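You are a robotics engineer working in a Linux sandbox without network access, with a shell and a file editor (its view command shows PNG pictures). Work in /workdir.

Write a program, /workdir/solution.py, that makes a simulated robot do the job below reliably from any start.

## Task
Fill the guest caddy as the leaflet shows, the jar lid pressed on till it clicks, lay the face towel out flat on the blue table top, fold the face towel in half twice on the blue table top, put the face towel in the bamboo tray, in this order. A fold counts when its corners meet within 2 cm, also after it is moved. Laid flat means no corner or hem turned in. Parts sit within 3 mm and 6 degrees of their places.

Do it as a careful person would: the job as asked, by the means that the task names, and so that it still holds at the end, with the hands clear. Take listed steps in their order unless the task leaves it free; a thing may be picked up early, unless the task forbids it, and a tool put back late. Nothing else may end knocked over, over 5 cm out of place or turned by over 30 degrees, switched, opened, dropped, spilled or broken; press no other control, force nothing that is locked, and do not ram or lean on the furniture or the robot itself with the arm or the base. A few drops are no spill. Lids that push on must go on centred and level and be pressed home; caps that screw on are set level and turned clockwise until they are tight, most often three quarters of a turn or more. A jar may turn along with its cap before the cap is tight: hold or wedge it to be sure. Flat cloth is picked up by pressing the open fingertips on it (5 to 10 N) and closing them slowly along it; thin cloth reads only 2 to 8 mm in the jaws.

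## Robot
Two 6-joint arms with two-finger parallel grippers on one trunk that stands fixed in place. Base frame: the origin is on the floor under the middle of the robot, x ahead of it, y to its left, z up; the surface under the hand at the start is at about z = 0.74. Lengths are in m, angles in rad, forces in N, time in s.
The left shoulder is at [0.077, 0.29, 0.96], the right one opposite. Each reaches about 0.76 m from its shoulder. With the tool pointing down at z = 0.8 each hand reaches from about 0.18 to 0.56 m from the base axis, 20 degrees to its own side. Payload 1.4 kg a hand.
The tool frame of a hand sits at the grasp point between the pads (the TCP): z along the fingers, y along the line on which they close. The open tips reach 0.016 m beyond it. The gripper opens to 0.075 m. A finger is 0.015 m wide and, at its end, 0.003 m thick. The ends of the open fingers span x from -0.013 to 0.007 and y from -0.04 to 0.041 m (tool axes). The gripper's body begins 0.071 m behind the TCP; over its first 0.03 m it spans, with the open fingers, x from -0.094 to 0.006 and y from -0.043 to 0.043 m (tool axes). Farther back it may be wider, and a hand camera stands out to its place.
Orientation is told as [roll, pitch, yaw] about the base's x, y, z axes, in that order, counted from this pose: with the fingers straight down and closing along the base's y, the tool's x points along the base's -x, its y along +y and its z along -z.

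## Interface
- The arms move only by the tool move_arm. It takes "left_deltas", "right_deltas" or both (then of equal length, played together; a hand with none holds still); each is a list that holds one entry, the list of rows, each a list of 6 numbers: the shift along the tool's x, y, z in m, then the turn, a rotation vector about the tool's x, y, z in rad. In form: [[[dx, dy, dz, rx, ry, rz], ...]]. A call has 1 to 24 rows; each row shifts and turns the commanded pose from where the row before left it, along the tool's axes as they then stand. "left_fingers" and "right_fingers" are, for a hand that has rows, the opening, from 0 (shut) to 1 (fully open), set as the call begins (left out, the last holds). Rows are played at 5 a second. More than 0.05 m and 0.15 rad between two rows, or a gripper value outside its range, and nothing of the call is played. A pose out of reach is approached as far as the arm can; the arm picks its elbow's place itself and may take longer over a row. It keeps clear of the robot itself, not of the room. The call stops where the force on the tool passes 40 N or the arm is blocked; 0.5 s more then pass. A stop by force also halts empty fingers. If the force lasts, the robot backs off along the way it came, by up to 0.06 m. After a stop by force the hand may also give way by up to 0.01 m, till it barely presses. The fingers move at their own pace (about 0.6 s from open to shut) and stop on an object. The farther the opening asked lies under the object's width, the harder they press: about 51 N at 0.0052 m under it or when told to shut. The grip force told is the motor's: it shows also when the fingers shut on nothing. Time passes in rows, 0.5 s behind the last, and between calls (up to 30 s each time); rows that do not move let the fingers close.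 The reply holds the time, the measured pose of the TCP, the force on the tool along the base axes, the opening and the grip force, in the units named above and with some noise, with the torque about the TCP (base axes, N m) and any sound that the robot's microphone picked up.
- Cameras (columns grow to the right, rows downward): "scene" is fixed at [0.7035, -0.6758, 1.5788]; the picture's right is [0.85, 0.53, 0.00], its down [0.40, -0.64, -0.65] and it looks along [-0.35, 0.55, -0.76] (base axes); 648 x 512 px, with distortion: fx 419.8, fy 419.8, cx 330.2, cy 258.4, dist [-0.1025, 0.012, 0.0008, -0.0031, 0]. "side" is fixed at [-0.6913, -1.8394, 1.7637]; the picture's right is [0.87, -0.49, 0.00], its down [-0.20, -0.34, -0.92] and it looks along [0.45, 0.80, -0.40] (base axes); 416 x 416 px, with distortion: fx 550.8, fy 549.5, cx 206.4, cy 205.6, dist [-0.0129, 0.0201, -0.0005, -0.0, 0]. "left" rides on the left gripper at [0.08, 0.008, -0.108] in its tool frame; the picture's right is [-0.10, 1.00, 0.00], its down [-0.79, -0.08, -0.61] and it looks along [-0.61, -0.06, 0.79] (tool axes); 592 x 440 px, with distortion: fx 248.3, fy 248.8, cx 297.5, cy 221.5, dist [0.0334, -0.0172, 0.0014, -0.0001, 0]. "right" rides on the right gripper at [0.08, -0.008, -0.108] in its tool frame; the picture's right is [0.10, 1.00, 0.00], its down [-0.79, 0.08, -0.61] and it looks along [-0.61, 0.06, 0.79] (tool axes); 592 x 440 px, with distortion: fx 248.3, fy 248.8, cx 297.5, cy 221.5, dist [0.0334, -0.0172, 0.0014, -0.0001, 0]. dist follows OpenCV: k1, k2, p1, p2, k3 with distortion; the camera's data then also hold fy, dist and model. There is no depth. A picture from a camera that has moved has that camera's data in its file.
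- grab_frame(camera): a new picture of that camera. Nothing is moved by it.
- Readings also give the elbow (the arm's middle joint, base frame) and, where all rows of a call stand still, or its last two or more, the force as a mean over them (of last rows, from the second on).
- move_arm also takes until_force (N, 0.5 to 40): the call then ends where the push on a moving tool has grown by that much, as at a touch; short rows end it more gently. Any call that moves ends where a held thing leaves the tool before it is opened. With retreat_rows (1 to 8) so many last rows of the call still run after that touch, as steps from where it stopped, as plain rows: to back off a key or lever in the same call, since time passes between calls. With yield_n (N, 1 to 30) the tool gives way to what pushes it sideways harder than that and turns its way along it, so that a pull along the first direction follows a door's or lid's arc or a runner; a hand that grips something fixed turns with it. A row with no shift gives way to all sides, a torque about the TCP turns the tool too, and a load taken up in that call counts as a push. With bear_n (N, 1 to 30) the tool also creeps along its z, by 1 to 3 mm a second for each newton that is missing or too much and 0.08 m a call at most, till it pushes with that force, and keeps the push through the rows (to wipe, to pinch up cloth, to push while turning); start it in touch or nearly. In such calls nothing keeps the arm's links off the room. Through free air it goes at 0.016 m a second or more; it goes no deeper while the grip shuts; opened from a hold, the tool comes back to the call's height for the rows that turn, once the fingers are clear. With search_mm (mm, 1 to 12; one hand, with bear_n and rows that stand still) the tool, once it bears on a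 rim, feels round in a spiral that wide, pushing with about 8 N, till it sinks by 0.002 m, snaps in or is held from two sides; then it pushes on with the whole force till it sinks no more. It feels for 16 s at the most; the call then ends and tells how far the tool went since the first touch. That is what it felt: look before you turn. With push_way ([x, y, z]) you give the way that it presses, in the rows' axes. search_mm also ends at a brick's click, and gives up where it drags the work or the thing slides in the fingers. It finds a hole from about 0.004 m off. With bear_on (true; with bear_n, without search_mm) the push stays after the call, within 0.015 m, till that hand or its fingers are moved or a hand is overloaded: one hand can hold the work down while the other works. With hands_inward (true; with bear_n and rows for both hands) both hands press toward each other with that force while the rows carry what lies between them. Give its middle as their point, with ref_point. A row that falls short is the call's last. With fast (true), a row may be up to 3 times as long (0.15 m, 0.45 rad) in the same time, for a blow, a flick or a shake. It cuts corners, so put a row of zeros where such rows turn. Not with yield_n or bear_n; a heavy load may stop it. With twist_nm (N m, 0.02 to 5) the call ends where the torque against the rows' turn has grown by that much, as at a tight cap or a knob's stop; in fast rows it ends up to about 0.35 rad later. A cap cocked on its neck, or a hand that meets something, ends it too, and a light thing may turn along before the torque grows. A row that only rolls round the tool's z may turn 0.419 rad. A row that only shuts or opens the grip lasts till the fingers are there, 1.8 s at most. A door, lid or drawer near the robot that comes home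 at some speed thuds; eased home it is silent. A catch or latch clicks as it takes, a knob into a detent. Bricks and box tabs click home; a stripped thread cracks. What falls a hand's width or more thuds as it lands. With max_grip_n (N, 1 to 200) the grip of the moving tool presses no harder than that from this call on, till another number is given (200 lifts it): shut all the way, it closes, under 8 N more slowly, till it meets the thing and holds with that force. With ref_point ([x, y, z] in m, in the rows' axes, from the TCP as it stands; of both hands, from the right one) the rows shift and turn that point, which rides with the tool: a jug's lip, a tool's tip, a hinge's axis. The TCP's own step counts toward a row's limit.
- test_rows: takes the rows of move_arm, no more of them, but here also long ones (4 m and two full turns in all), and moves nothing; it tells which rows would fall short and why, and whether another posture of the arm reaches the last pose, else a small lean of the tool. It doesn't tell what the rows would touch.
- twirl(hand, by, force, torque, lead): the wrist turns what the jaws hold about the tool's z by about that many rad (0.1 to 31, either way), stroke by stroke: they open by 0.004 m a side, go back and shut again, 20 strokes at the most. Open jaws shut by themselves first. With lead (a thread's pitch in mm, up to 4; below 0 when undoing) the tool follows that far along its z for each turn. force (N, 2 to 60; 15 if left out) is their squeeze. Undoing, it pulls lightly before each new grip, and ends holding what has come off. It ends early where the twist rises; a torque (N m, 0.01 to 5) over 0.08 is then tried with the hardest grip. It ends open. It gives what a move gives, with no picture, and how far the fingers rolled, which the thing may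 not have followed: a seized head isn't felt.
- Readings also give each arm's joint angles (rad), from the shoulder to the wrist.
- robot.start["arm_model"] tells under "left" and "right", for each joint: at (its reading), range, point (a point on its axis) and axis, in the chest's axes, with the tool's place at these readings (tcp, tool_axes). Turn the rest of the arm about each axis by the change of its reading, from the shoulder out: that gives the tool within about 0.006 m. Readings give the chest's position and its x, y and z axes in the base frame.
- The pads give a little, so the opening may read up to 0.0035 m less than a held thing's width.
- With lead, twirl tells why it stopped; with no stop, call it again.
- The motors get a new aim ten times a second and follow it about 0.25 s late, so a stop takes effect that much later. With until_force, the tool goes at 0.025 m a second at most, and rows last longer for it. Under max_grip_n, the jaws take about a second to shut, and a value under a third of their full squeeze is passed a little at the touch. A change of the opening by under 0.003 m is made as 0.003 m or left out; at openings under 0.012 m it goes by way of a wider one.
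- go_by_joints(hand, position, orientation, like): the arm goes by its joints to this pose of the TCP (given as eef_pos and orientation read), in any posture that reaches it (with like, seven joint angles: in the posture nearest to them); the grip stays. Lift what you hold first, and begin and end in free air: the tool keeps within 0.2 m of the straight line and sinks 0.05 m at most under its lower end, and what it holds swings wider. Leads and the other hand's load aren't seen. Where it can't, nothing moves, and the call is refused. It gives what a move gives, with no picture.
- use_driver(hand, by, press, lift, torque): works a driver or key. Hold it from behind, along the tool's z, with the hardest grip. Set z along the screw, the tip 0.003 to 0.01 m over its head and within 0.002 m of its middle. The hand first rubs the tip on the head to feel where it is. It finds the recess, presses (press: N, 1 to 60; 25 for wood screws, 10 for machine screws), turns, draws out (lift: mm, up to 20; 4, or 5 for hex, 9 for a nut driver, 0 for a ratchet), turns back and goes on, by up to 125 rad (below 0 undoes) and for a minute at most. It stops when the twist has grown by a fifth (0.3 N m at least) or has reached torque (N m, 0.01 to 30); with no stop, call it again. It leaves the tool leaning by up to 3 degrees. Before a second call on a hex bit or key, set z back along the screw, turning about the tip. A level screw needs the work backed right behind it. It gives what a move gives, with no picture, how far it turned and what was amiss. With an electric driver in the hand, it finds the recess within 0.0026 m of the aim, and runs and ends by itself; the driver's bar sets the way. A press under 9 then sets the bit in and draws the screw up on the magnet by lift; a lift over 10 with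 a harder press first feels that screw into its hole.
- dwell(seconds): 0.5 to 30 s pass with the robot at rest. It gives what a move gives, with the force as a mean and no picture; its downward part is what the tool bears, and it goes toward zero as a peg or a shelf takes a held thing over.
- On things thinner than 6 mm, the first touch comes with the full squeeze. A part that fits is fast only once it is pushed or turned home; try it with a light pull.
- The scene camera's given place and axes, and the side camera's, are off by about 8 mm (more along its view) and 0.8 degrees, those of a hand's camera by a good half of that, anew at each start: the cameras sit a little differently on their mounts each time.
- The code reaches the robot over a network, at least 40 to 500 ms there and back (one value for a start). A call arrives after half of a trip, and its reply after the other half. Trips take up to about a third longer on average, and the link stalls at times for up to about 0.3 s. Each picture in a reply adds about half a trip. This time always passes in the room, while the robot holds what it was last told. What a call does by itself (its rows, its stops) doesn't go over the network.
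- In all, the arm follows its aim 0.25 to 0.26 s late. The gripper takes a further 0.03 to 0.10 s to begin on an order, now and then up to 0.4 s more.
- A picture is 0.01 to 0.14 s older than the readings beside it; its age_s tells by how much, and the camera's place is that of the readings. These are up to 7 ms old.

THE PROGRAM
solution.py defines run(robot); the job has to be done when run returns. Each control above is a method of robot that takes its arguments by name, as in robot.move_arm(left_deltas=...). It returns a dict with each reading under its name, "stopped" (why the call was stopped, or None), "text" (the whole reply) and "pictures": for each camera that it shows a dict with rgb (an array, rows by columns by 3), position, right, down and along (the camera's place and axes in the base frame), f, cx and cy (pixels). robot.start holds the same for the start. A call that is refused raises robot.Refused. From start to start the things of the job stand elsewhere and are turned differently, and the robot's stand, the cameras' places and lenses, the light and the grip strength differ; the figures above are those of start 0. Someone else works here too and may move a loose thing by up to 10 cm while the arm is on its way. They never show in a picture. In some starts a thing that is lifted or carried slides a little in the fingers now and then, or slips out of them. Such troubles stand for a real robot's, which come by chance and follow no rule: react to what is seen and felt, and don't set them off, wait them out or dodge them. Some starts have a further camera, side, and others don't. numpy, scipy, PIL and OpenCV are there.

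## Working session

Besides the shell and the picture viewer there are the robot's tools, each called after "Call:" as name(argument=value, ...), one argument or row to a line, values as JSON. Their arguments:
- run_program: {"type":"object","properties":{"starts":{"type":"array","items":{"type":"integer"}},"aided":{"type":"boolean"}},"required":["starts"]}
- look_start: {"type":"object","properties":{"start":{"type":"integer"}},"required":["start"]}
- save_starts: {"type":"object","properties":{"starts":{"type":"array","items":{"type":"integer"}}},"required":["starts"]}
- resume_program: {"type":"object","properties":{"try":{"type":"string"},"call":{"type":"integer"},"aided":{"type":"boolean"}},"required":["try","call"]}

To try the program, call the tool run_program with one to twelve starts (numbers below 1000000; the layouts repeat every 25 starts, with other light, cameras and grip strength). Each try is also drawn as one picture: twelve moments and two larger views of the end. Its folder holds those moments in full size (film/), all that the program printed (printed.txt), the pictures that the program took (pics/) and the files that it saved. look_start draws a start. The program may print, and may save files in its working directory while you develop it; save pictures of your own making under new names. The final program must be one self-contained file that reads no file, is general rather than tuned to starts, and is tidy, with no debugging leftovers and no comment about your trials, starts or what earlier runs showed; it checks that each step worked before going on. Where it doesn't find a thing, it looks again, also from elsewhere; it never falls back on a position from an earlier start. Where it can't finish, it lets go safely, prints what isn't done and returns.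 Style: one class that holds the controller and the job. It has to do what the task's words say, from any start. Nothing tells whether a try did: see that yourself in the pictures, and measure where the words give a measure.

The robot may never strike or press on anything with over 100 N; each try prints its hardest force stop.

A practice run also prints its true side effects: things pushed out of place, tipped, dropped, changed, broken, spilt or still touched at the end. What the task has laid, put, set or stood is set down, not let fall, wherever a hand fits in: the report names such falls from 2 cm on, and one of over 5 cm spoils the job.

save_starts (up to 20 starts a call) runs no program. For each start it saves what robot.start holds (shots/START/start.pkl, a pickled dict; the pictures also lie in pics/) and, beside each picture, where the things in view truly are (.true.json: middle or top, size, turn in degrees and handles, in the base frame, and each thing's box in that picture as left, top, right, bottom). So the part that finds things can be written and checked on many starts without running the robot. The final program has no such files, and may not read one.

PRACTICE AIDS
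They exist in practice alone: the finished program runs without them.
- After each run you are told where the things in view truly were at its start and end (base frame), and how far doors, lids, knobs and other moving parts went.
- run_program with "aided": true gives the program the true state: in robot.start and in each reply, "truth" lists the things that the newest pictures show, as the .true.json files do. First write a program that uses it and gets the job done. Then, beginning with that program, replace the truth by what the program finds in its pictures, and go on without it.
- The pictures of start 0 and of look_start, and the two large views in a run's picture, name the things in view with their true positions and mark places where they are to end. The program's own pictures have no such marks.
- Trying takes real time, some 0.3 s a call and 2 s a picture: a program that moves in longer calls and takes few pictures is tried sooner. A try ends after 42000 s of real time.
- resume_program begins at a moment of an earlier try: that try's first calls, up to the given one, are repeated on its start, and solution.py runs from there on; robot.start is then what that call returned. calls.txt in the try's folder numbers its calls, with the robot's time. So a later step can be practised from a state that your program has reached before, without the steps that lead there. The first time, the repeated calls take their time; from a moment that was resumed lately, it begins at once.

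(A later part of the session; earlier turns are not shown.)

```bash
cd /workdir/dev; cat > e3x.py <<'E'
from ed import edit
edit('src/30_vision.py',
("    pixels = pixels[in_picture(view, pixels)]\n    if len(pixels) < 300:","    pixels = pixels[in_picture(view, pixels) & (sample(view.own, pixels) == 0)]\n    if len(pixels) < 300:"))
edit('src/50_core.py',
("        colour = table_colour(view)\n","        balance(view, self.table[hand])\n        view.own = hand_mask(view, self.reading[hand + \"_opening\"])\n        colour = table_colour(view)\n"))
edit('src/65_parts.py',
("        for nudge in NUDGES:\n            for _ in range(3):\n","        for nudge in NUDGES:\n            just_seen = False\n            for _ in range(3):\n"),
('if "caddy" not in view.landmarks:\n                    self.travel({hand: self.vantage(hand, self.things["caddy"].p + circle(0.13, 0.0))})\n                    self.look(hand)\n',
 'if not just_seen and "caddy" not in view.landmarks:\n                    around = self.things["caddy"].p + circle(0.13, 0.0)\n                    self.travel({hand: self.vantage(hand, around)})\n                    just_seen = "caddy" in self.look(hand).landmarks\n'))
edit('src/35_cloth.py',
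("# The flat towel is laid a little askew.","SQUEEZED = ",""),
('OFF_MIDDLE = {"left": 0.0, "right": 0.002}   # how far beyond that middle\n',''),
("def quadrangle(cloth):",'''def top_corner(view, corner, z):
    """The corner of the top layer, near that of all layers.  Its edges are the innermost lines at
    which the cloth gets suddenly darker."""
    shade = np.log(view.rgb[..., :2] + 4).mean(-1) + np.minimum(-view.blue - view.red, 0.5)
    sides = unit(corner.inward + np.outer([1.0, -1.0], turned_left(corner.inward)))
    across, along = np.arange(-0.015, 0.045, 0.0005), np.arange(0.008, 0.032, 0.001)
    slants, local = np.linspace(-0.45, 0.45, 11), np.array([0.012, 0.012])
    for i in (1, 0, 1):
        steps = []
        for slant in slants:
            grid = (corner.xy + (across[:, None] + slant * (along - 0.02))[..., None] * sides[i]
                    + (local[1 - i] + along)[:, None] * sides[1 - i])
            strip = sample(shade, project(view, np.insert(grid, 2, z, -1)))
            steps.append(np.percentile(gaussian_filter1d(strip, 2.0, 0, 1), 30, 1))
        step = np.max(steps, 0)
        sharp = step - np.minimum(np.roll(step, 8), np.roll(step, -8)).clip(0.0) > EDGE
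        k = max(np.flatnonzero(sharp & (step == maximum_filter1d(step, 9))), default=30)
        local[i] = across[k] - 0.014 * slants[np.argmax(steps, 0)[k]] * (across[k] > 0.008)
    return corner.xy + local @ sides


def quadrangle(cloth):'''))
edit('src/70_towel.py',
("np.array([[1.0, -SLANT, 0.0], [0.0, 1.0, 0.0], UP]) @ yawed(yaw).T","yawed(yaw).T"),
("middle + OFF_MIDDLE[hand] * away + inset * inward","middle + inset * inward"),
("""                              attitude=np.array([yaw, pitch, roll]),
""","""                              attitude=np.array([yaw, pitch, roll]),
                              leeway=(yaw, rolls, opening, pitches, but),
"""),
('''        """Looks at the spots' corners from just above, and moves the spots along with them."""''',
 '''        """Looks at the spots' corners from just above, and moves the spots along with them.  Gives
        the last view."""'''),
("""                    corner.xy = corner.xy + shift
            if moved < 0.015:
                break
""","""                    corner.xy = corner.xy + shift
                spot.attitude = (self.spot(hand, spot.corners, spot.tip, *spot.leeway) or spot).attitude
            if moved < 0.015:
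                break
        return view
"""),
("ahead + 0.017 * left, TABLE","ahead + 0.023 * left, TABLE"),
("    def scoop(self, spot, inward, layers, opening, depth):","    def scoop(self, spot, inward, layers, opening, depth, end_roll=None, rise=0.8):"),
("        lower = p - (opening / 2 - 0.002)","        way = q + self.give",
"""        lower = spot.tip - (opening / 2 - 0.002) * np.sign(spot.attitude[2]) * axes[:, 1]
        q = reach(self.true_arm(hand), *tip_at(
            lower + at((depth + 0.008) * inward, rise * thickness - 0.002),
            tool_axes(*spot.attitude[:2], end_roll or spot.attitude[2])))[0]
"""),
("    def lift_folded(self,","        tray, hanging = ",
'''    def neaten(self, corners, i, level, force=4.0):
        """Wipes the top layer out to the corner at which the layers are free, till they meet."""
        hand, corner = "right", corners_of(corners)[i]
        for wipes in range(4):
            spot = self.spot(hand, [corner], at(corner.xy + 0.045 * corner.inward, level + 0.008),
                             heading(corners[i + 1] - corners[i]) - np.pi / 2, (0.0, 0.2), 0.0,
                             but=["tray"])
            if spot is None:
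                break
            view = self.sight({hand: spot}, partial(square_corner, z=level + 0.002), OPENING)
            corner = spot.corners[0]
            gap = top_corner(view, corner, level + 0.009) - corner.xy
            if norm(gap) < 0.013 + 0.002 * wipes:
                return
            if wipes < 3:
                spot.tip = spot.tip + at(gap, 0.0)
                self.press_on({hand: pose_of(spot)}, 0.003, force, 0.012)
                p, axes = self.pose(hand)
                self.settle(hand, (p - at(gap - 0.004 * unit(gap), 0.0), axes), 0.003)
                self.go(hand, raised(self.pose(hand), 0.03), step=0.01)
        raise Trouble("the towel's corners do not meet")

    def lift_folded(self, quarter, opening=0.056, roll=0.43, depth=0.04, *more):
        """Lifts the folded towel by its open side.  Gives how far from the edges of its free corner
        the fingers hold it, and the hand's pitch."""
        hand, left = "right", leftwards(quarter)
        spot = self.edge_spot(quarter[2], left, turned_left(left), roll, opening)
        bite, beside = self.scoop(spot, left, 4, opening, depth, *more) @ np.array([left, turned_left(left)]).T
        self.carry({hand: [self.tip(hand) + at(far * left, height) for far, height in
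                           ((0.02, 0.06), (0.07, 0.16 - bite), (0.09, 0.2 - bite))]},
                   {hand: np.array([*spot.attitude[:2], 0.22])}, 0.015)
        return bite, beside, spot.attitude[1]

    def put_in_tray(self, quarter, square):
        """Draws the folded towel out in the tray, its open side towards the robot."""
        hand, above = "right", self.things["tray"].p + [-0.07, 0.0, 0.22]
        self.neaten(quarter, 2, QUARTER.level)
        self.travel({hand: self.lifted(hand, (above, tool_axes(0.0, 0.1)), 0.0)}, OPENING)
        if "tray" not in self.look(hand).landmarks:
            del self.things["tray"]
            self.find(["tray"], [hand])
        bite, beside, pitch = self.lift_folded(quarter)
'''),
("""                    if lie is STORED:
                        return
                    tries, self.tried = tries + 1, []
""","""                    tries, self.tried = tries + 1, []
                    if lie is STORED:
                        return self.neaten(corners, 1, lie.level)
"""),
("self.reading[hand + \"_opening\"] < 0.02","self.reading[hand + \"_opening\"] < 0.026"))
edit('src/35_cloth.py',("SQUEEZED = ","EDGE = 0.012\nSQUEEZED = "))
E
python e3x.py; ./build.sh; cat > e1.py <<'E'
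from qc import *
import lib
S=[]
for name,v,c,kind,quad in samples():
    i=1 if kind=='tray' else 2; k=corners_of(quad)[i]; dz=.004*(kind=='tray')
    try: k.xy=square_corner(v,k,TABLE+.014+dz)
    except Trouble: continue
    if norm(c[:,:2]-k.xy).min()>.016 or norm(c[:,:2]-k.xy).max()>.06: continue
    sides = unit(k.inward + np.outer([1.0, -1.0], turned_left(k.inward))); L=(c[:,:2]-k.xy)@sides.T*1e3; L-=L.min(0); hi=np.argsort(c[:,2])[-2:]
    t=L[hi[1]] if c[hi[1],2]-c[hi[0],2]>.004 or L[hi[1]].sum()>L[hi[0]].sum() else L[hi[0]]
    row=[]
    for th in (.008,.011,.014,.018,.024):
        top_corner.__globals__['EDGE']=th; row.append((top_corner(v,k,TABLE+.021+dz)-k.xy)@sides.T*1e3)
    S.append((name,kind,t,np.array(row)))
print((np.array([np.abs(r-t).max(1) for _,_,t,r in S])>7).sum(0),len(S))
for n,k,t,r in S:
    if np.abs(r-t).max()>7: print(n,k,t.round(),' '.join('%3d,%3d |'%tuple(x) for x in r))
E
python e1.py
```

```text
2510 solution.py
[15 13 12 11 11] 65
3_132:289 table [28.  0.]   2, 18 |   2, 18 |   2, 18 |   2, 18 |   2, 18 |
3_132:305 table [29.  0.]   2, 20 |   2, 20 |   2, 20 |   2, 20 |   2, 20 |
3_132:321 table [27.  0.]   3, 16 |   3, 16 |   3, 16 |   3, 16 |   3, 16 |
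3_142:485 table [31. 18.]  39, 14 |  39, 14 |  39, 14 |  39, 14 |   2, -1 |
3_142:503 table [35. 11.]  39,  2 |  39,  2 |  39,  2 |  39,  2 |  39,  2 |
5_276:204 table [ 0. 22.]  15, 23 |   2, 24 |   2, 24 |   2, 24 |   2, 24 |
5_281:269 table [22.  5.]  14,  6 |  14,  6 |  14,  6 |  14,  6 |  14,  6 |
5_281:287 table [25.  8.]  14,  6 |  14,  6 |  14,  6 |  14,  6 |  14,  6 |
6_182:770 table [ 3. 24.]  14, 25 |   3, 25 |   3, 25 |   3, 25 |   3, 25 |
6_186:304 table [6. 6.]  14,  2 |  14,  2 |  14,  2 |   8,  1 |   8,  1 |
6_290:568 table [10. 27.]  45,  0 |  45,  0 |  45,  0 |  45,  0 |  45,  0 |
6_290:584 table [10. 32.]  38, -3 |  38, -3 |  38, -3 |  38, -3 |   7, 38 |
6_306:516 tray [20.  4.]  10,  3 |  10,  3 |  10,  3 |  10,  3 |  10,  3 |
6_326:137 table [ 0. 25.]  22, 24 |  22, 24 |   2, 26 |   2, 26 |   2, 26 |
6_331:285 table [16. 17.]  47, 29 |  47,  0 |  47,  0 |  47,  0 |  47,  0 |
6_331:302 tray [10. 16.]  12, 19 |  12, 19 |  12, 19 |  12, 19 |   1, -1 |
```

```bash
cd /workdir && wc -l src/*.py && cat src/70_towel.py
```

```text
    28 src/00_head.py
   139 src/10_geom.py
   117 src/20_shapes.py
   318 src/30_vision.py
   248 src/35_cloth.py
   123 src/37_body.py
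   219 src/50_core.py
   130 src/55_move.py
   138 src/57_plan.py
   133 src/60_find.py
   329 src/65_parts.py
   558 src/70_towel.py
    30 src/90_job.py
  2510 total

    # ------------------------------------------------------------------------ handling cloth

    def see_towel(self, points, z=CLOTH):
        """The towel's whole outline, from as many places as that takes; it is expected at points."""
        views, cloth = [], None
        for hand in ("right", "left") * 3:
            wider = points + 0.02 * unit(points - points.mean(0))
            self.park(OTHER[hand])
            self.travel({hand: self.vantage(hand, np.insert(wider, 2, TABLE, 1))}, OPENING)
            views.append(self.look(hand))
            cloth = cloth_outline(views, z)
            if cloth is None:
                points = self.towel_place() + [0.03, 0.15 * (len(views) % 3 - 1)]
            elif cloth.seen.mean() < 0.985:
                beyond = cloth.points[~cloth.seen][::5]
                points = np.vstack([beyond + 0.02 * unit(beyond - cloth.middle), cloth.points[::60]])
            elif len(views) < 2 and all(neat_corners(cloth, lie) is None for lie in (FLAT, HALF, QUARTER)):
                points = cloth.points[::20]
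            else:
                break
        if cloth is None:
            raise Trouble("cannot find the towel")
        low, high = cloth.points.min(0), cloth.points.max(0)
        self.heap = solid(at((low + high) / 2, TABLE), np.eye(3), (*(high - low) / 2, 0.04))
        return cloth

    def towel_place(self):
        """Corners of the freest square for the flat towel: near left, near right, far right and
        far left."""
        solids, best = self.solids(), (-np.inf, None)
        columns = [Record(**{**vars(box), "half": box.half + 0.1 * UP}) for box in solids]
        square = TOWEL / 2 * np.array([[-1, 1], [-1, -1], [1, -1], [1, 1]])
        sheet = block(square[1:3, 0] + [0.0, DRAG / 2], square[2:, 1], (0.0, 0.0), 0.02)
        camera = block((-0.025, 0.045), (0.21, 0.26), (0.075, 0.075))   # as the left side is taken
        shoulders = np.array([self.arms[hand].points[0, :2] for hand in HANDS + HANDS[::-1]])
        edge = self.table_front or self.things["tray"].p[0] - SHAPES["tray"].size[0]
        front = max(edge + 0.01, STAND.half[0] + 0.03)
        wanted = [0.025 if box is self.leaflet else 0.02 + 1.3 * box.half[2] for box in solids]
        for x, y, yaw in product(front + np.arange(0.15, 0.24, 0.005), np.arange(-0.3, 0.15, 0.007),
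                                 (0.0, -0.1, 0.1, -0.2)):
            turn = yawed(yaw).T
            corners = square @ turn[:2, :2] + [x, y]
            far = norm(corners - shoulders).max()
            near = corners[:, 0].min()
            value = min(near - front, 0.022) + 0.15 * min(near, 0.28) - 0.4 * max(far - 0.62, 0.0) \
                - 0.01 * far - 0.04 * abs(yaw)
            if value > best[0]:
                room = gaps(sheet @ turn + [x, y, CLOTH], columns)
                value -= (0.4 * np.maximum(wanted - room, 0) + 2 * np.maximum(0.008 - room, 0)).sum()
                value -= 0.5 * max(0.01 - gaps(camera @ turn + [x, y, CLOTH], solids).min(), 0)
                best = max(best, (value, corners), key=lambda option: option[0])
        return best[1]

    def tip(self, hand):
        p, axes = self.pose(hand)
        return p + axes @ TIP

    def attitude(self, hand):
        """Yaw, pitch and roll of a hand."""
        p, axes = self.pose(hand)
        yaw, roll, back = Rotation.from_matrix(axes @ DOWN).as_euler("ZXY")
        return np.array([self.facing(hand, p, yaw), -back, roll])

    def facing(self, hand, p, yaw):
        """The same yaw, counted within half a turn of the arm's bearing."""
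        return self.bearing(hand, p) + wrap(yaw - self.bearing(hand, p))

    def off_tray(self, points):
        """How far each of the points lies outside the tray's rim."""
        tray = self.things["tray"]
        return np.abs((points - tray.p[:2]) @ tray.axes[:2, :2]).max(1) - SHAPES["tray"].size[0]

    def astride_rim(self, pose, opening):
        """Whether the tray's rim would be between the ends of the open fingers, or under one."""
        p, axes = pose
        off = self.off_tray((p + axes @ TIP + np.outer([-0.5, 0.5], opening * axes[:, 1]))[:, :2])
        return off.min() < 0.007 and off.max() > -0.017

    def spot(self, hand, corners, tip, yaw, rolls=(0.0,), opening=PINCH, pitches=PITCHES, but=()):
        """The fingers' ends at a place by some corners, the hand as upright as can be; or None."""
        yaw = self.facing(hand, tip, yaw)
        for lean, pitch, roll in sorted((abs(pitch) + 4 * abs(roll), pitch, roll)
                                        for pitch, roll in product(pitches, rolls)):
            pose = tip_at(tip, tool_axes(yaw, pitch, roll))
            if not self.astride_rim(pose, opening + 0.008) \
                    and self.room(hand, pose, opening, 0.04, self.solids(*but)) > 0.006:
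                return Record(corners=[Record(**vars(corner)) for corner in corners], tip=tip,
                              attitude=np.array([yaw, pitch, roll]),
                              leeway=(yaw, rolls, opening, pitches, but),
                              cost=lean + 0.1 * abs(yaw - self.bearing(hand, tip)))
        return None

    def aloft(self, hand, tips, attitudes):
        """Poses with the fingers' ends at the tips, leaning where the arm needs it."""
        def pose(i, lean):
            across = turned_left(unit(tips[i][:2] - self.arms[hand].points[0, :2]))
            return tip_at(tips[i], rot(-lean * at(across, 0.0)) @ tool_axes(*attitudes[i]))

        def least_lean(i):
            leans = sorted(np.arange(-0.6, 1.5, 0.1), key=abs)
            for solids in (self.solids("tray"), []):
                for lean in leans:
                    if self.room(hand, pose(i, lean), 0.01, 0.0, solids) > 0.005:
                        return lean
            return 0.0

        leans = np.array([least_lean(i) for i in range(len(tips))])
        slope = 0.1 * np.abs(np.arange(len(tips))[:, None] - np.arange(len(tips)))
        leans = np.maximum((leans - slope).max(1), 0.0) + np.minimum((leans + slope).min(1), 0.0)
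        return [pose(i, lean) for i, lean in enumerate(leans)]

    def carry(self, lines, attitudes, step, **options):
        """Takes the fingers' ends along lines of as many points, in step with each other, while
        each hand turns evenly to an attitude."""
        lines = {hand: np.array([self.tip(hand), *line]) for hand, line in lines.items()}
        turns = {hand: (self.attitude(hand), attitudes[hand]) for hand in lines}
        run = np.cumsum([0.0, *np.max([norm(np.diff(line, axis=0)) for line in lines.values()], 0)])
        count = max(run[-1] / step, *(norm(last - first) / 0.12 for first, last in turns.values()))
        shares = np.linspace(0.0, 1.0, int(count) + 2)[1:]
        stop = self.move({hand: self.aloft(
            hand, np.column_stack([np.interp(shares * run[-1], run, values) for values in line.T]),
            turns[hand][0] + np.outer(shares, turns[hand][1] - turns[hand][0]))
            for hand, line in lines.items()}, step=0.07, **options)
        if stop:
            raise Trouble(stop)

    def sight(self, spots, finder, opening=PINCH):
        """Looks at the spots' corners from just above, and moves the spots along with them.  Gives
        the last view."""
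        for _ in range(2):
            self.travel({hand: self.aloft(
                hand, [at(np.mean([c.xy + INSET * c.inward for c in spot.corners], 0), CLOTH + 0.055)],
                [spot.attitude * [1, 1, 0]])[0] for hand, spot in spots.items()}, opening)
            moved = 0.0
            for hand, spot in spots.items():
                view, shifts = self.look(hand), []
                for corner in spot.corners:
                    with suppress(Trouble):
                        shifts.append(finder(view, corner) - corner.xy)
                if not shifts:
                    raise Trouble("the towel is not where it was seen")
                agree = norm(shifts[0] - shifts[-1]) < 0.018
                shift = np.mean(shifts, 0) if agree else min(shifts, key=norm)
                spot.tip, moved = spot.tip + at(shift, 0.0), max(moved, norm(shift))
                for corner in spot.corners:
                    corner.xy = corner.xy + shift
                spot.attitude = (self.spot(hand, spot.corners, spot.tip, *spot.leeway) or spot).attitude
            if moved < 0.015:
                break
        return view

    def press_on(self, poses, opening, force, over):
        """Sets open fingers down at poses, from a well found place so high over them."""
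        if any(self.astride_rim(pose, opening) for pose in poses.values()):
            raise Trouble("the towel is too close to the tray's rim")
        self.move({hand: [raised(pose, 0.04), raised(pose, over)] for hand, pose in poses.items()},
                  step=0.02, fingers=dict.fromkeys(poses, opening))
        for hand, pose in poses.items():
            self.settle(hand, raised(pose, over), 0.0015, 2)
        stop = self.move({hand: [pose] for hand, pose in poses.items()}, step=0.008, press=force,
                         rest=1)
        if stop:
            raise Trouble(stop)

    def holds_cloth(self, hand, layers=1):
        return SQUEEZED[layers] < self.reading[hand + "_opening"] < 0.026

    def pinch(self, spots, finder=near_corner, tries=3, opening=PINCH):
        """Presses the open fingers on the cloth and shuts them; after a miss, farther in."""
        for _ in range(tries):
            self.sight(spots, finder, opening)
            poses = {hand: pose_of(spot) for hand, spot in spots.items()}
            self.press_on(poses, opening, 6.0, 0.03)
            self.grip(dict.fromkeys(spots, 0.0), max_grip_n=50.0)
            self.move({hand: [raised(pose, 0.015)] for hand, pose in poses.items()}, step=0.01)
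            spots = {hand: spot for hand, spot in spots.items() if not self.holds_cloth(hand)}
            if not spots:
                return
            self.withdraw(spots)
            for spot in spots.values():
                spot.tip = spot.tip + at(0.006 * np.mean([c.inward for c in spot.corners], 0), 0.0)
        raise Trouble("missed the towel")

    def edge_spot(self, corner, inward, along, roll, opening):
        """Where the right hand begins to scoop an edge that runs along a way from a corner: the
        hand leans, so that one finger stands on the table outside and the other on the cloth."""
        tip = at(corner + 0.05 * along + (opening / 2 * np.cos(roll) - 0.008) * inward,
                 TABLE + opening / 2 * abs(np.sin(roll)))
        spot = self.spot("right", [Record(xy=corner, inward=unit(inward + along))], tip,
                         heading(np.sign(roll) * inward) - np.pi / 2, [roll], opening, but=["tray"])
        if spot is None:
            raise Trouble("no way to take the towel's edge")
        self.park("left")
        return spot

    def scoop(self, spot, inward, layers, opening, depth, end_roll=None, rise=0.8):
        """The right hand takes all layers at an edge: its lower finger slides so deep under them
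        as the fingers shut.  Gives the way from the spot's corner to the fingers."""
        hand, thickness = "right", LAYER * layers
        self.sight({hand: spot}, partial(square_corner, z=TABLE + thickness / 2 + 0.002), OPENING)
        p, axes = pose_of(spot)
        self.press_on({hand: (p, axes)}, opening, 7.0, thickness + 0.004)
        lower = spot.tip - (opening / 2 - 0.002) * np.sign(spot.attitude[2]) * axes[:, 1]
        q = reach(self.true_arm(hand), *tip_at(
            lower + at((depth + 0.008) * inward, rise * thickness - 0.002),
            tool_axes(*spot.attitude[:2], end_roll or spot.attitude[2])))[0]
        way = q + self.give(hand, q, -7.0 * UP) - self.aims[hand]
        stop = self.play({hand: self.aims[hand] + np.outer([0.4, 0.8, 1.0, 1.0, 1.0], way)},
                         {hand: 0.0}, max_grip_n=50.0)
        if stop or not self.holds_cloth(hand, layers):
            self.let_slip({hand: -(depth + 0.008) * inward}, 0.8 * opening)
            raise Trouble(stop or "missed a layer of the towel")
        return self.tip(hand)[:2] - spot.corners[0].xy

    def let_slip(self, outwards, opening=0.03):
        """Opens the fingers a little and draws them off the cloth, so far outwards and then up."""
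        self.grip(dict.fromkeys(outwards, opening), rows=2)
        self.carry({hand: [self.tip(hand) + at(share * way, rise)
                           for share, rise in ((0.45, 0.003), (1.0, 0.015), (1.3, 0.06))]
                    for hand, way in outwards.items()},
                   {hand: self.attitude(hand) for hand in outwards}, 0.009)

    def withdraw(self, hands):
        """Opens the fingers and lifts the hands clear of the cloth."""
        self.grip(dict.fromkeys(hands, PINCH), rows=2)
        self.move({hand: [self.lifted(hand, self.pose(hand), 0.84)] for hand in hands}, step=0.02)

    def put_cloth_down(self, square, ends=HANDS):
        """Draws out over the square what still hangs from the hands, and lets go of it; ends
        tells which hand goes to the near left corner and which to the near right."""
        hanging = [hand for hand in HANDS if self.holds_cloth(hand) and self.tip(hand)[2] > TABLE + 0.04]
        lines, ahead = {}, unit(square[3] - square[0])
        for hand, corner in zip(ends, corners_of(square)):
            # Cloth that hangs from one corner is drawn on the slant, which squares one of its hems.
            way, most = (ahead, 0.24) if len(hanging) > 1 else (1.13 * corner.inward - 0.2 * ahead, 0.34)
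            xy, z = corner.xy + 0.04 * corner.inward, self.tip(hand)[2]
            far = next((far for far in np.arange(min(z - TABLE, most), 0.0, -0.02)
                        if norm(xy + far * way - self.arms[hand].points[0, :2]) < 0.68), 0.0)
            lines[hand] = [at(xy + far * way, z), at(xy, TABLE + 0.02)]
        with suppress(Trouble):
            if hanging:
                self.carry({hand: lines[hand] for hand in hanging},
                           {hand: self.attitude(hand) * [1, 0, 0] for hand in hanging}, 0.02)
        with suppress(Trouble):
            self.withdraw(HANDS)

    # ------------------------------------------------------------------------ spreading the towel

    def take_spot(self, hand, corner, twist, inset=INSET, but=()):
        tip = at(corner.xy + inset * corner.inward, CLOTH)
        yaw = heading(corner.inward) + SIDE[hand] * twist
        rolls = np.sign(np.sin(self.bearing(hand, tip) - yaw)) * np.array([0.0, 0.12, 0.24])
        return self.spot(hand, [corner], tip, yaw, rolls, but=but)

    def put_spot(self, hand, corner, twist):
< truncated lines 272-323 >
...head = unit(square[3] - square[0])
        lengths = {hand: (square[3] - puts[hand].tip[:2]) @ ahead for hand in HANDS}

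        def over(hand, far, height):
            return at(puts[hand].tip[:2] + far * ahead, TABLE + height)

        beyond = next((far for far in np.arange(DRAG + 0.025, 0.02, -0.01) if all(
            norm((over(hand, lengths[hand] + far, 0.0) - self.arms[hand].points[0])[:2]) < 0.695
            for hand in HANDS)), 0.02)
        self.pinch(takes)
        lines = swung([self.tip(hand) for hand in HANDS], [over(hand, 0.12, 0.0) for hand in HANDS],
                      (0.0, 0.3, 0.65, 1.0))
        tops = {hand: np.array([(self.bearing(hand, over(hand, 0.3, 0.0)) + 2 * put.attitude[0]) / 3,
                                0.0, 0.0]) for hand, put in puts.items()}
        self.carry({hand: [*map(at, line, TABLE + np.array([0.06, 0.11, 0.15, 0.19])),
                           over(hand, 0.2, 0.33), over(hand, lengths[hand] + beyond, 0.31)]
                    for hand, line in zip(HANDS, lines)}, tops, 0.025, rest=6)
        self.carry({hand: [over(hand, *station) for station in (
            (length + beyond, length + 0.025), (length + beyond - 0.005, length + 0.01),
            (length + beyond - 0.105, length - 0.035), (0.05, 0.04), (0.02, 0.02), (0.0, 0.015))]
            for hand, length in lengths.items()}, {hand: puts[hand].attitude for hand in HANDS}, 0.02)
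        self.let_slip({hand: put.outward for hand, put in puts.items()})

    def tug(self, corners, square, height, inset=INSET + 0.004, end=None):
        """Lifts the towel so high by the first of the corners that a hand can take, and draws it
        to an end of the square's near side, by default that hand's own.  Gives that hand."""
        for corner in corners:
            hands = sorted(HANDS, key=lambda hand: norm(self.arms[hand].points[0, :2] - corner.xy))
            takes = [(take.cost + TWISTS[twist] + hands.index(hand), hand, take)
                     for hand, twist in product(hands, TWISTS)
                     if (take := self.take_spot(hand, corner, twist, inset, ["tray"]))]
            if takes:
                _, hand, take = min(takes, key=lambda option: option[0])
                self.tried.append(corner.xy)
                self.park(OTHER[hand])
                self.pinch({hand: take})
                xy, middle = self.tip(hand)[:2], square.mean(0)
                yaw = self.bearing(hand, middle) if height > 0.1 else take.attitude[0]
                self.carry({hand: [at(xy + share * height * (middle - xy), TABLE + rise * height)
                                   for share, rise in ((0.8, 0.4), (2.0, 1.0))]},
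                           {hand: np.array([yaw, 0.0, 0.0])}, 0.025)
                self.put_cloth_down(square, HANDS[::1 if end in (None, hand) else -1])
                return hand
        raise Trouble("no way to take the towel")

    def times_tried(self, xy):
        return sum(norm(xy - place) < 0.04 for place in self.tried)

    def shake_out(self, cloth, square, avoided, inset=INSET + 0.004):
        """Lets the towel hang from a corner that lies far from a place, and draws it out anew."""
        corners = cloth_corners(cloth) + [Record(xy=xy, inward=unit(cloth.middle - xy), doubt=3.0)
                                          for xy in cloth.points[::80]]
        corners.sort(key=lambda c: c.doubt + 2 * self.times_tried(c.xy) - 10 * norm(c.xy - avoided))
        self.tried = [self.tip(self.tug(corners, square, 0.36, inset))[:2]]

    def spread_out(self, cloth, square):
        """One step towards a flat towel: lays it out by a hem, draws in a hem that is too far off,
        or shakes it out by the end that trailed, which is a true corner as a rule."""
        share, found = cloth.area / TOWEL ** 2, hems(cloth)
        for hem in found:   # what has left the towel far from flat was rather a crease than a hem
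            hem.doubt += self.times_tried(hem.middle) * np.interp(share, [0.8, 0.93], [2.1, 0.25])
        found.sort(key=lambda hem: hem.doubt)
        near = [hem for hem in found[:2] if hem.doubt < 2.0
                and unit(hem.ends[1].xy - hem.ends[0].xy) @ unit(square[1] - square[0]) > 0.5]
        plan = self.best_lay(found, square)
        if plan:
            self.tried.append(np.mean([plan[hand].take.corners[0].xy for hand in HANDS], 0))
            self.lay(plan, square)
            self.tried += 2 * [square[:2].mean(0)]
        elif near:
            self.tried.append(near[0].middle)
            hand, corner = max(zip(HANDS, near[0].ends),
                               key=lambda end: norm(self.arms[end[0]].points[0, :2] - end[1].xy))
            self.tug([corner], square, 0.05, end=hand)
        elif len(self.tried) > 2 and share < 0.56:   # it lies doubled
            self.shake_out(cloth, square, self.tried[-1], DEEP)
        else:
            self.shake_out(cloth, square, self.tried[-1] if self.tried else cloth.middle)

    # ------------------------------------------------------------------------ folding the towel

    def crease_place(self, square):
        """The middle of the first crease and the way from there to the hems: close to the tray,
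        and turned where the right hand needs that to get round the left end."""
        rim = self.things["tray"].p[1] + SHAPES["tray"].size[1]
        ahead = yawed(np.clip(2.5 * (rim + 0.34), 0.0, 0.3))[:2, 0]
        corner = [max(square[:2, 0].min(), STAND.half[0] + 0.15) + TOWEL * ahead[1],
                  max(rim + 0.045 - 0.075 * ahead[1], -0.36)]
        return corner + TOWEL / 2 * turned_left(ahead), ahead

    def side_spot(self, hand, near, far, inward):
        """Where a hand draws up a ridge across the middle of the side between two corners."""
        middle, away = (near.xy + far.xy) / 2, unit(far.xy - near.xy)
        ends = [Record(xy=middle + sign * 0.151 * away, inward=end.inward)
                for sign, end in ((-1, near), (1, far))]
        for inset, twist in SIDE_HOLDS:
            spot = self.spot(hand, ends, at(middle + inset * inward, CLOTH),
                             heading(inward) + twist, pitches=(0.3, 0.45, 0.6, 0.7))
            if spot:
                return spot
        raise Trouble("no way to take the towel's side")

    def fold_once(self, flat, square):
        """Both hands lift the towel by the middles of its sides and lay it down doubled, its
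        crease towards the robot.  Gives the corners where it is to be expected."""
        corners, across = corners_of(flat), leftwards(flat)
        spots = {"left": self.side_spot("left", corners[0], corners[3], -across),
                 "right": self.side_spot("right", corners[1], corners[2], across)}
        self.pinch(spots, square_corner, 1, 0.04)
        if any(self.reading[hand + "_opening"] > 0.0065 for hand in HANDS):
            raise Trouble("the towel is pleated between the fingers")
        span = norm(self.tip("left") - self.tip("right"))
        crease, ahead = self.crease_place(square)
        left = turned_left(ahead)

        def along(*stations):
            return {hand: [at(crease + SIDE[hand] * span / 2 * left + far * ahead, TABLE + height)
                           for far, height in stations] for hand in HANDS}

        def leaning(roll):
            return {hand: np.array([heading(ahead) - SIDE[hand] * np.pi / 2, spot.attitude[1],
                                    SIDE[hand] * roll]) for hand, spot in spots.items()}

        lines = swung([self.tip(hand) for hand in HANDS],
                      [line[0] for line in along((0.235, 0.0)).values()], (0.0, 0.0, 0.3, 0.65, 1.0))
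        self.carry({hand: [*map(at, line, TABLE + np.array([0.06, 0.15, 0.165, 0.165, 0.165]))]
                    for hand, line in zip(HANDS, lines)}, leaning(0.2), 0.015, rest=6)
        self.carry(along((0.225, 0.15), (0.155, 0.118), (0.118, 0.1)), leaning(0.55), 0.012)
        self.carry(along((0.058, 0.045), (0.03, 0.024), (0.005, 0.016)), leaning(0.7), 0.012)
        self.let_slip({hand: -0.025 * ahead + SIDE[hand] * 0.012 * left for hand in HANDS})
        return crease + TOWEL / 2 * np.array([left, -left, ahead - left, ahead + left])

    def fold_again(self, half, square):
        """The right hand turns the left half of the doubled towel over onto the right half."""
        hand, left, opening = "right", leftwards(half), 0.048
        ahead = -turned_left(left)
        spot = self.edge_spot(half[3], -left, -ahead, -0.25, opening)
        bite, beside = self.scoop(spot, -left, 2, opening, 0.044) @ np.array([-left, ahead]).T
        goal, start = Record(xy=half[2], inward=unit(left - ahead)), self.tip(hand)

        def arc(shares):
            end = at(goal.xy + (beside + 0.001) * ahead + 0.023 * left, TABLE + 0.02)
            return [start + share * (end - start) + 0.095 * np.sin(np.pi * share) * UP
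                    for share in shares]

        def leaning(roll):
            return {hand: np.array([*spot.attitude[:2], roll])}

        put_roll = next((roll for roll in np.arange(0.85, 0.35, -0.1) if self.room(
            hand, tip_at(arc([1.0])[0], tool_axes(*leaning(roll)[hand])), 0.024, 0.0,
            self.solids()) > 0.003), 0.35)
        self.carry({hand: arc(np.linspace(0.05, 0.5, 10))}, leaning(0.25), 0.015)
        goal.xy = square_corner(self.look(hand), goal, HALF.level)
        self.carry({hand: arc(np.linspace(0.55, 1.0, 10))}, leaning(put_roll), 0.012)
        self.let_slip({hand: -(bite + 0.004) * left}, 0.024)
        return goal.xy + TOWEL / 2 * np.array([left - ahead, -ahead, 0 * ahead, left])

    def neaten(self, corners, i, level, force=4.0):
        """Wipes the top layer out to the corner at which the layers are free, till they meet."""
        hand, corner = "right", corners_of(corners)[i]
        for wipes in range(4):
            spot = self.spot(hand, [corner], at(corner.xy + 0.045 * corner.inward, level + 0.008),
                             heading(corners[i + 1] - corners[i]) - np.pi / 2, (0.0, 0.2), 0.0,
                             but=["tray"])
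            if spot is None:
                break
            view = self.sight({hand: spot}, partial(square_corner, z=level + 0.002), OPENING)
            corner = spot.corners[0]
            gap = top_corner(view, corner, level + 0.009) - corner.xy
            if norm(gap) < 0.013 + 0.002 * wipes:
                return
            if wipes < 3:
                spot.tip = spot.tip + at(gap, 0.0)
                self.press_on({hand: pose_of(spot)}, 0.003, force, 0.012)
                p, axes = self.pose(hand)
                self.settle(hand, (p - at(gap - 0.004 * unit(gap), 0.0), axes), 0.003)
                self.go(hand, raised(self.pose(hand), 0.03), step=0.01)
        raise Trouble("the towel's corners do not meet")

    def lift_folded(self, quarter, opening=0.056, roll=0.43, depth=0.04, *more):
        """Lifts the folded towel by its open side.  Gives how far from the edges of its free corner
        the fingers hold it, and the hand's pitch."""
        hand, left = "right", leftwards(quarter)
        spot = self.edge_spot(quarter[2], left, turned_left(left), roll, opening)
        bite, beside = self.scoop(spot, left, 4, opening, depth, *more) @ np.array([left, turned_left(left)]).T
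        self.carry({hand: [self.tip(hand) + at(far * left, height) for far, height in
                           ((0.02, 0.06), (0.07, 0.16 - bite), (0.09, 0.2 - bite))]},
                   {hand: np.array([*spot.attitude[:2], 0.22])}, 0.015)
        return bite, beside, spot.attitude[1]

    def put_in_tray(self, quarter, square):
        """Draws the folded towel out in the tray, its open side towards the robot."""
        hand, above = "right", self.things["tray"].p + [-0.07, 0.0, 0.22]
        self.neaten(quarter, 2, QUARTER.level)
        self.travel({hand: self.lifted(hand, (above, tool_axes(0.0, 0.1)), 0.0)}, OPENING)
        if "tray" not in self.look(hand).landmarks:
            del self.things["tray"]
            self.find(["tray"], [hand])
        bite, beside, pitch = self.lift_folded(quarter)
        tray, hanging = self.things["tray"], 0.15 - bite
        ahead = yawed(wrap(heading(tray.axes[:, 0]), np.pi / 2))[:2, 0]
        end = tray.p[:2] + (bite - 0.084) * ahead + (beside - 0.074) * turned_left(ahead)

        def lead(stations, roll, step, **options):
            self.carry({hand: [at(end + share * hanging * ahead, TABLE + height)
                               for share, height in stations]},
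                       {hand: np.array([heading(ahead) - np.pi / 2, pitch, roll])}, step, **options)

        lead([(1.12, hanging + 0.06)], 0.3, 0.02, rest=3)
        lead([(1.12, hanging + 0.03), (0.87, 0.92 * hanging), (0.38, 0.48 * hanging), (0.13, 0.035),
              (0.0, 0.027)], 0.5, 0.012)
        self.let_slip({hand: -(bite + 0.002) * ahead})
        return tray.p[:2] + 0.085 * np.array([[-1, 1], [-1, -1], [1, -1], [1, 1]])

    def in_place(self, cloth, lie, slack):
        """Whether the towel is in the tray when stored, and else wholly on the table."""
        off = self.off_tray(cloth.points)
        if lie is STORED:
            return off.max() < 0.003 + slack
        overhang = (self.table_front or 0.0) - cloth.points[:, 0].min()
        return max(overhang - 0.005, -off.min()) < 4 * slack + 0.01 * (lie is not FLAT)

    def do_towel(self):
        """Looks after each step whether the towel lies as it should.  A step that has left it as it
        was is tried again; where it has come to lie otherwise, all begins anew."""
        steps = (self.fold_once, self.fold_again, self.put_in_tray)
        square = self.towel_place()
        points, done, tries = square + [0.04, 0.0], 0, 0
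        for look in range(60):
            lie, slack = (FLAT, HALF, QUARTER, STORED)[done], 0.0002 * max(look - 25, 0)
            try:
                cloth = self.see_towel(points, lie.level)
                points, corners = cloth.points[::20], neat_corners(cloth, lie, slack)
                if corners is not None and self.in_place(cloth, lie, slack) and tries < 4:
                    tries, self.tried = tries + 1, []
                    if lie is STORED:
                        return self.neaten(corners, 1, lie.level)
                    points = steps[done](corners, square)
                    done, tries = done + 1, 0
                    continue
                points = square = self.towel_place()
                done, tries = 0, 0
                if lie is FLAT:
                    self.spread_out(cloth, square)
                else:   # by the corner at which its layers are free
                    self.shake_out(cloth, square, cloth.middle + [0.1 if lie is STORED else -0.1, 0.1],
                                   DEEP)
            except Trouble as trouble:
                print("Towel:", trouble)
                self.put_cloth_down(square)
        raise Trouble("the towel is not folded and in the tray")
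```

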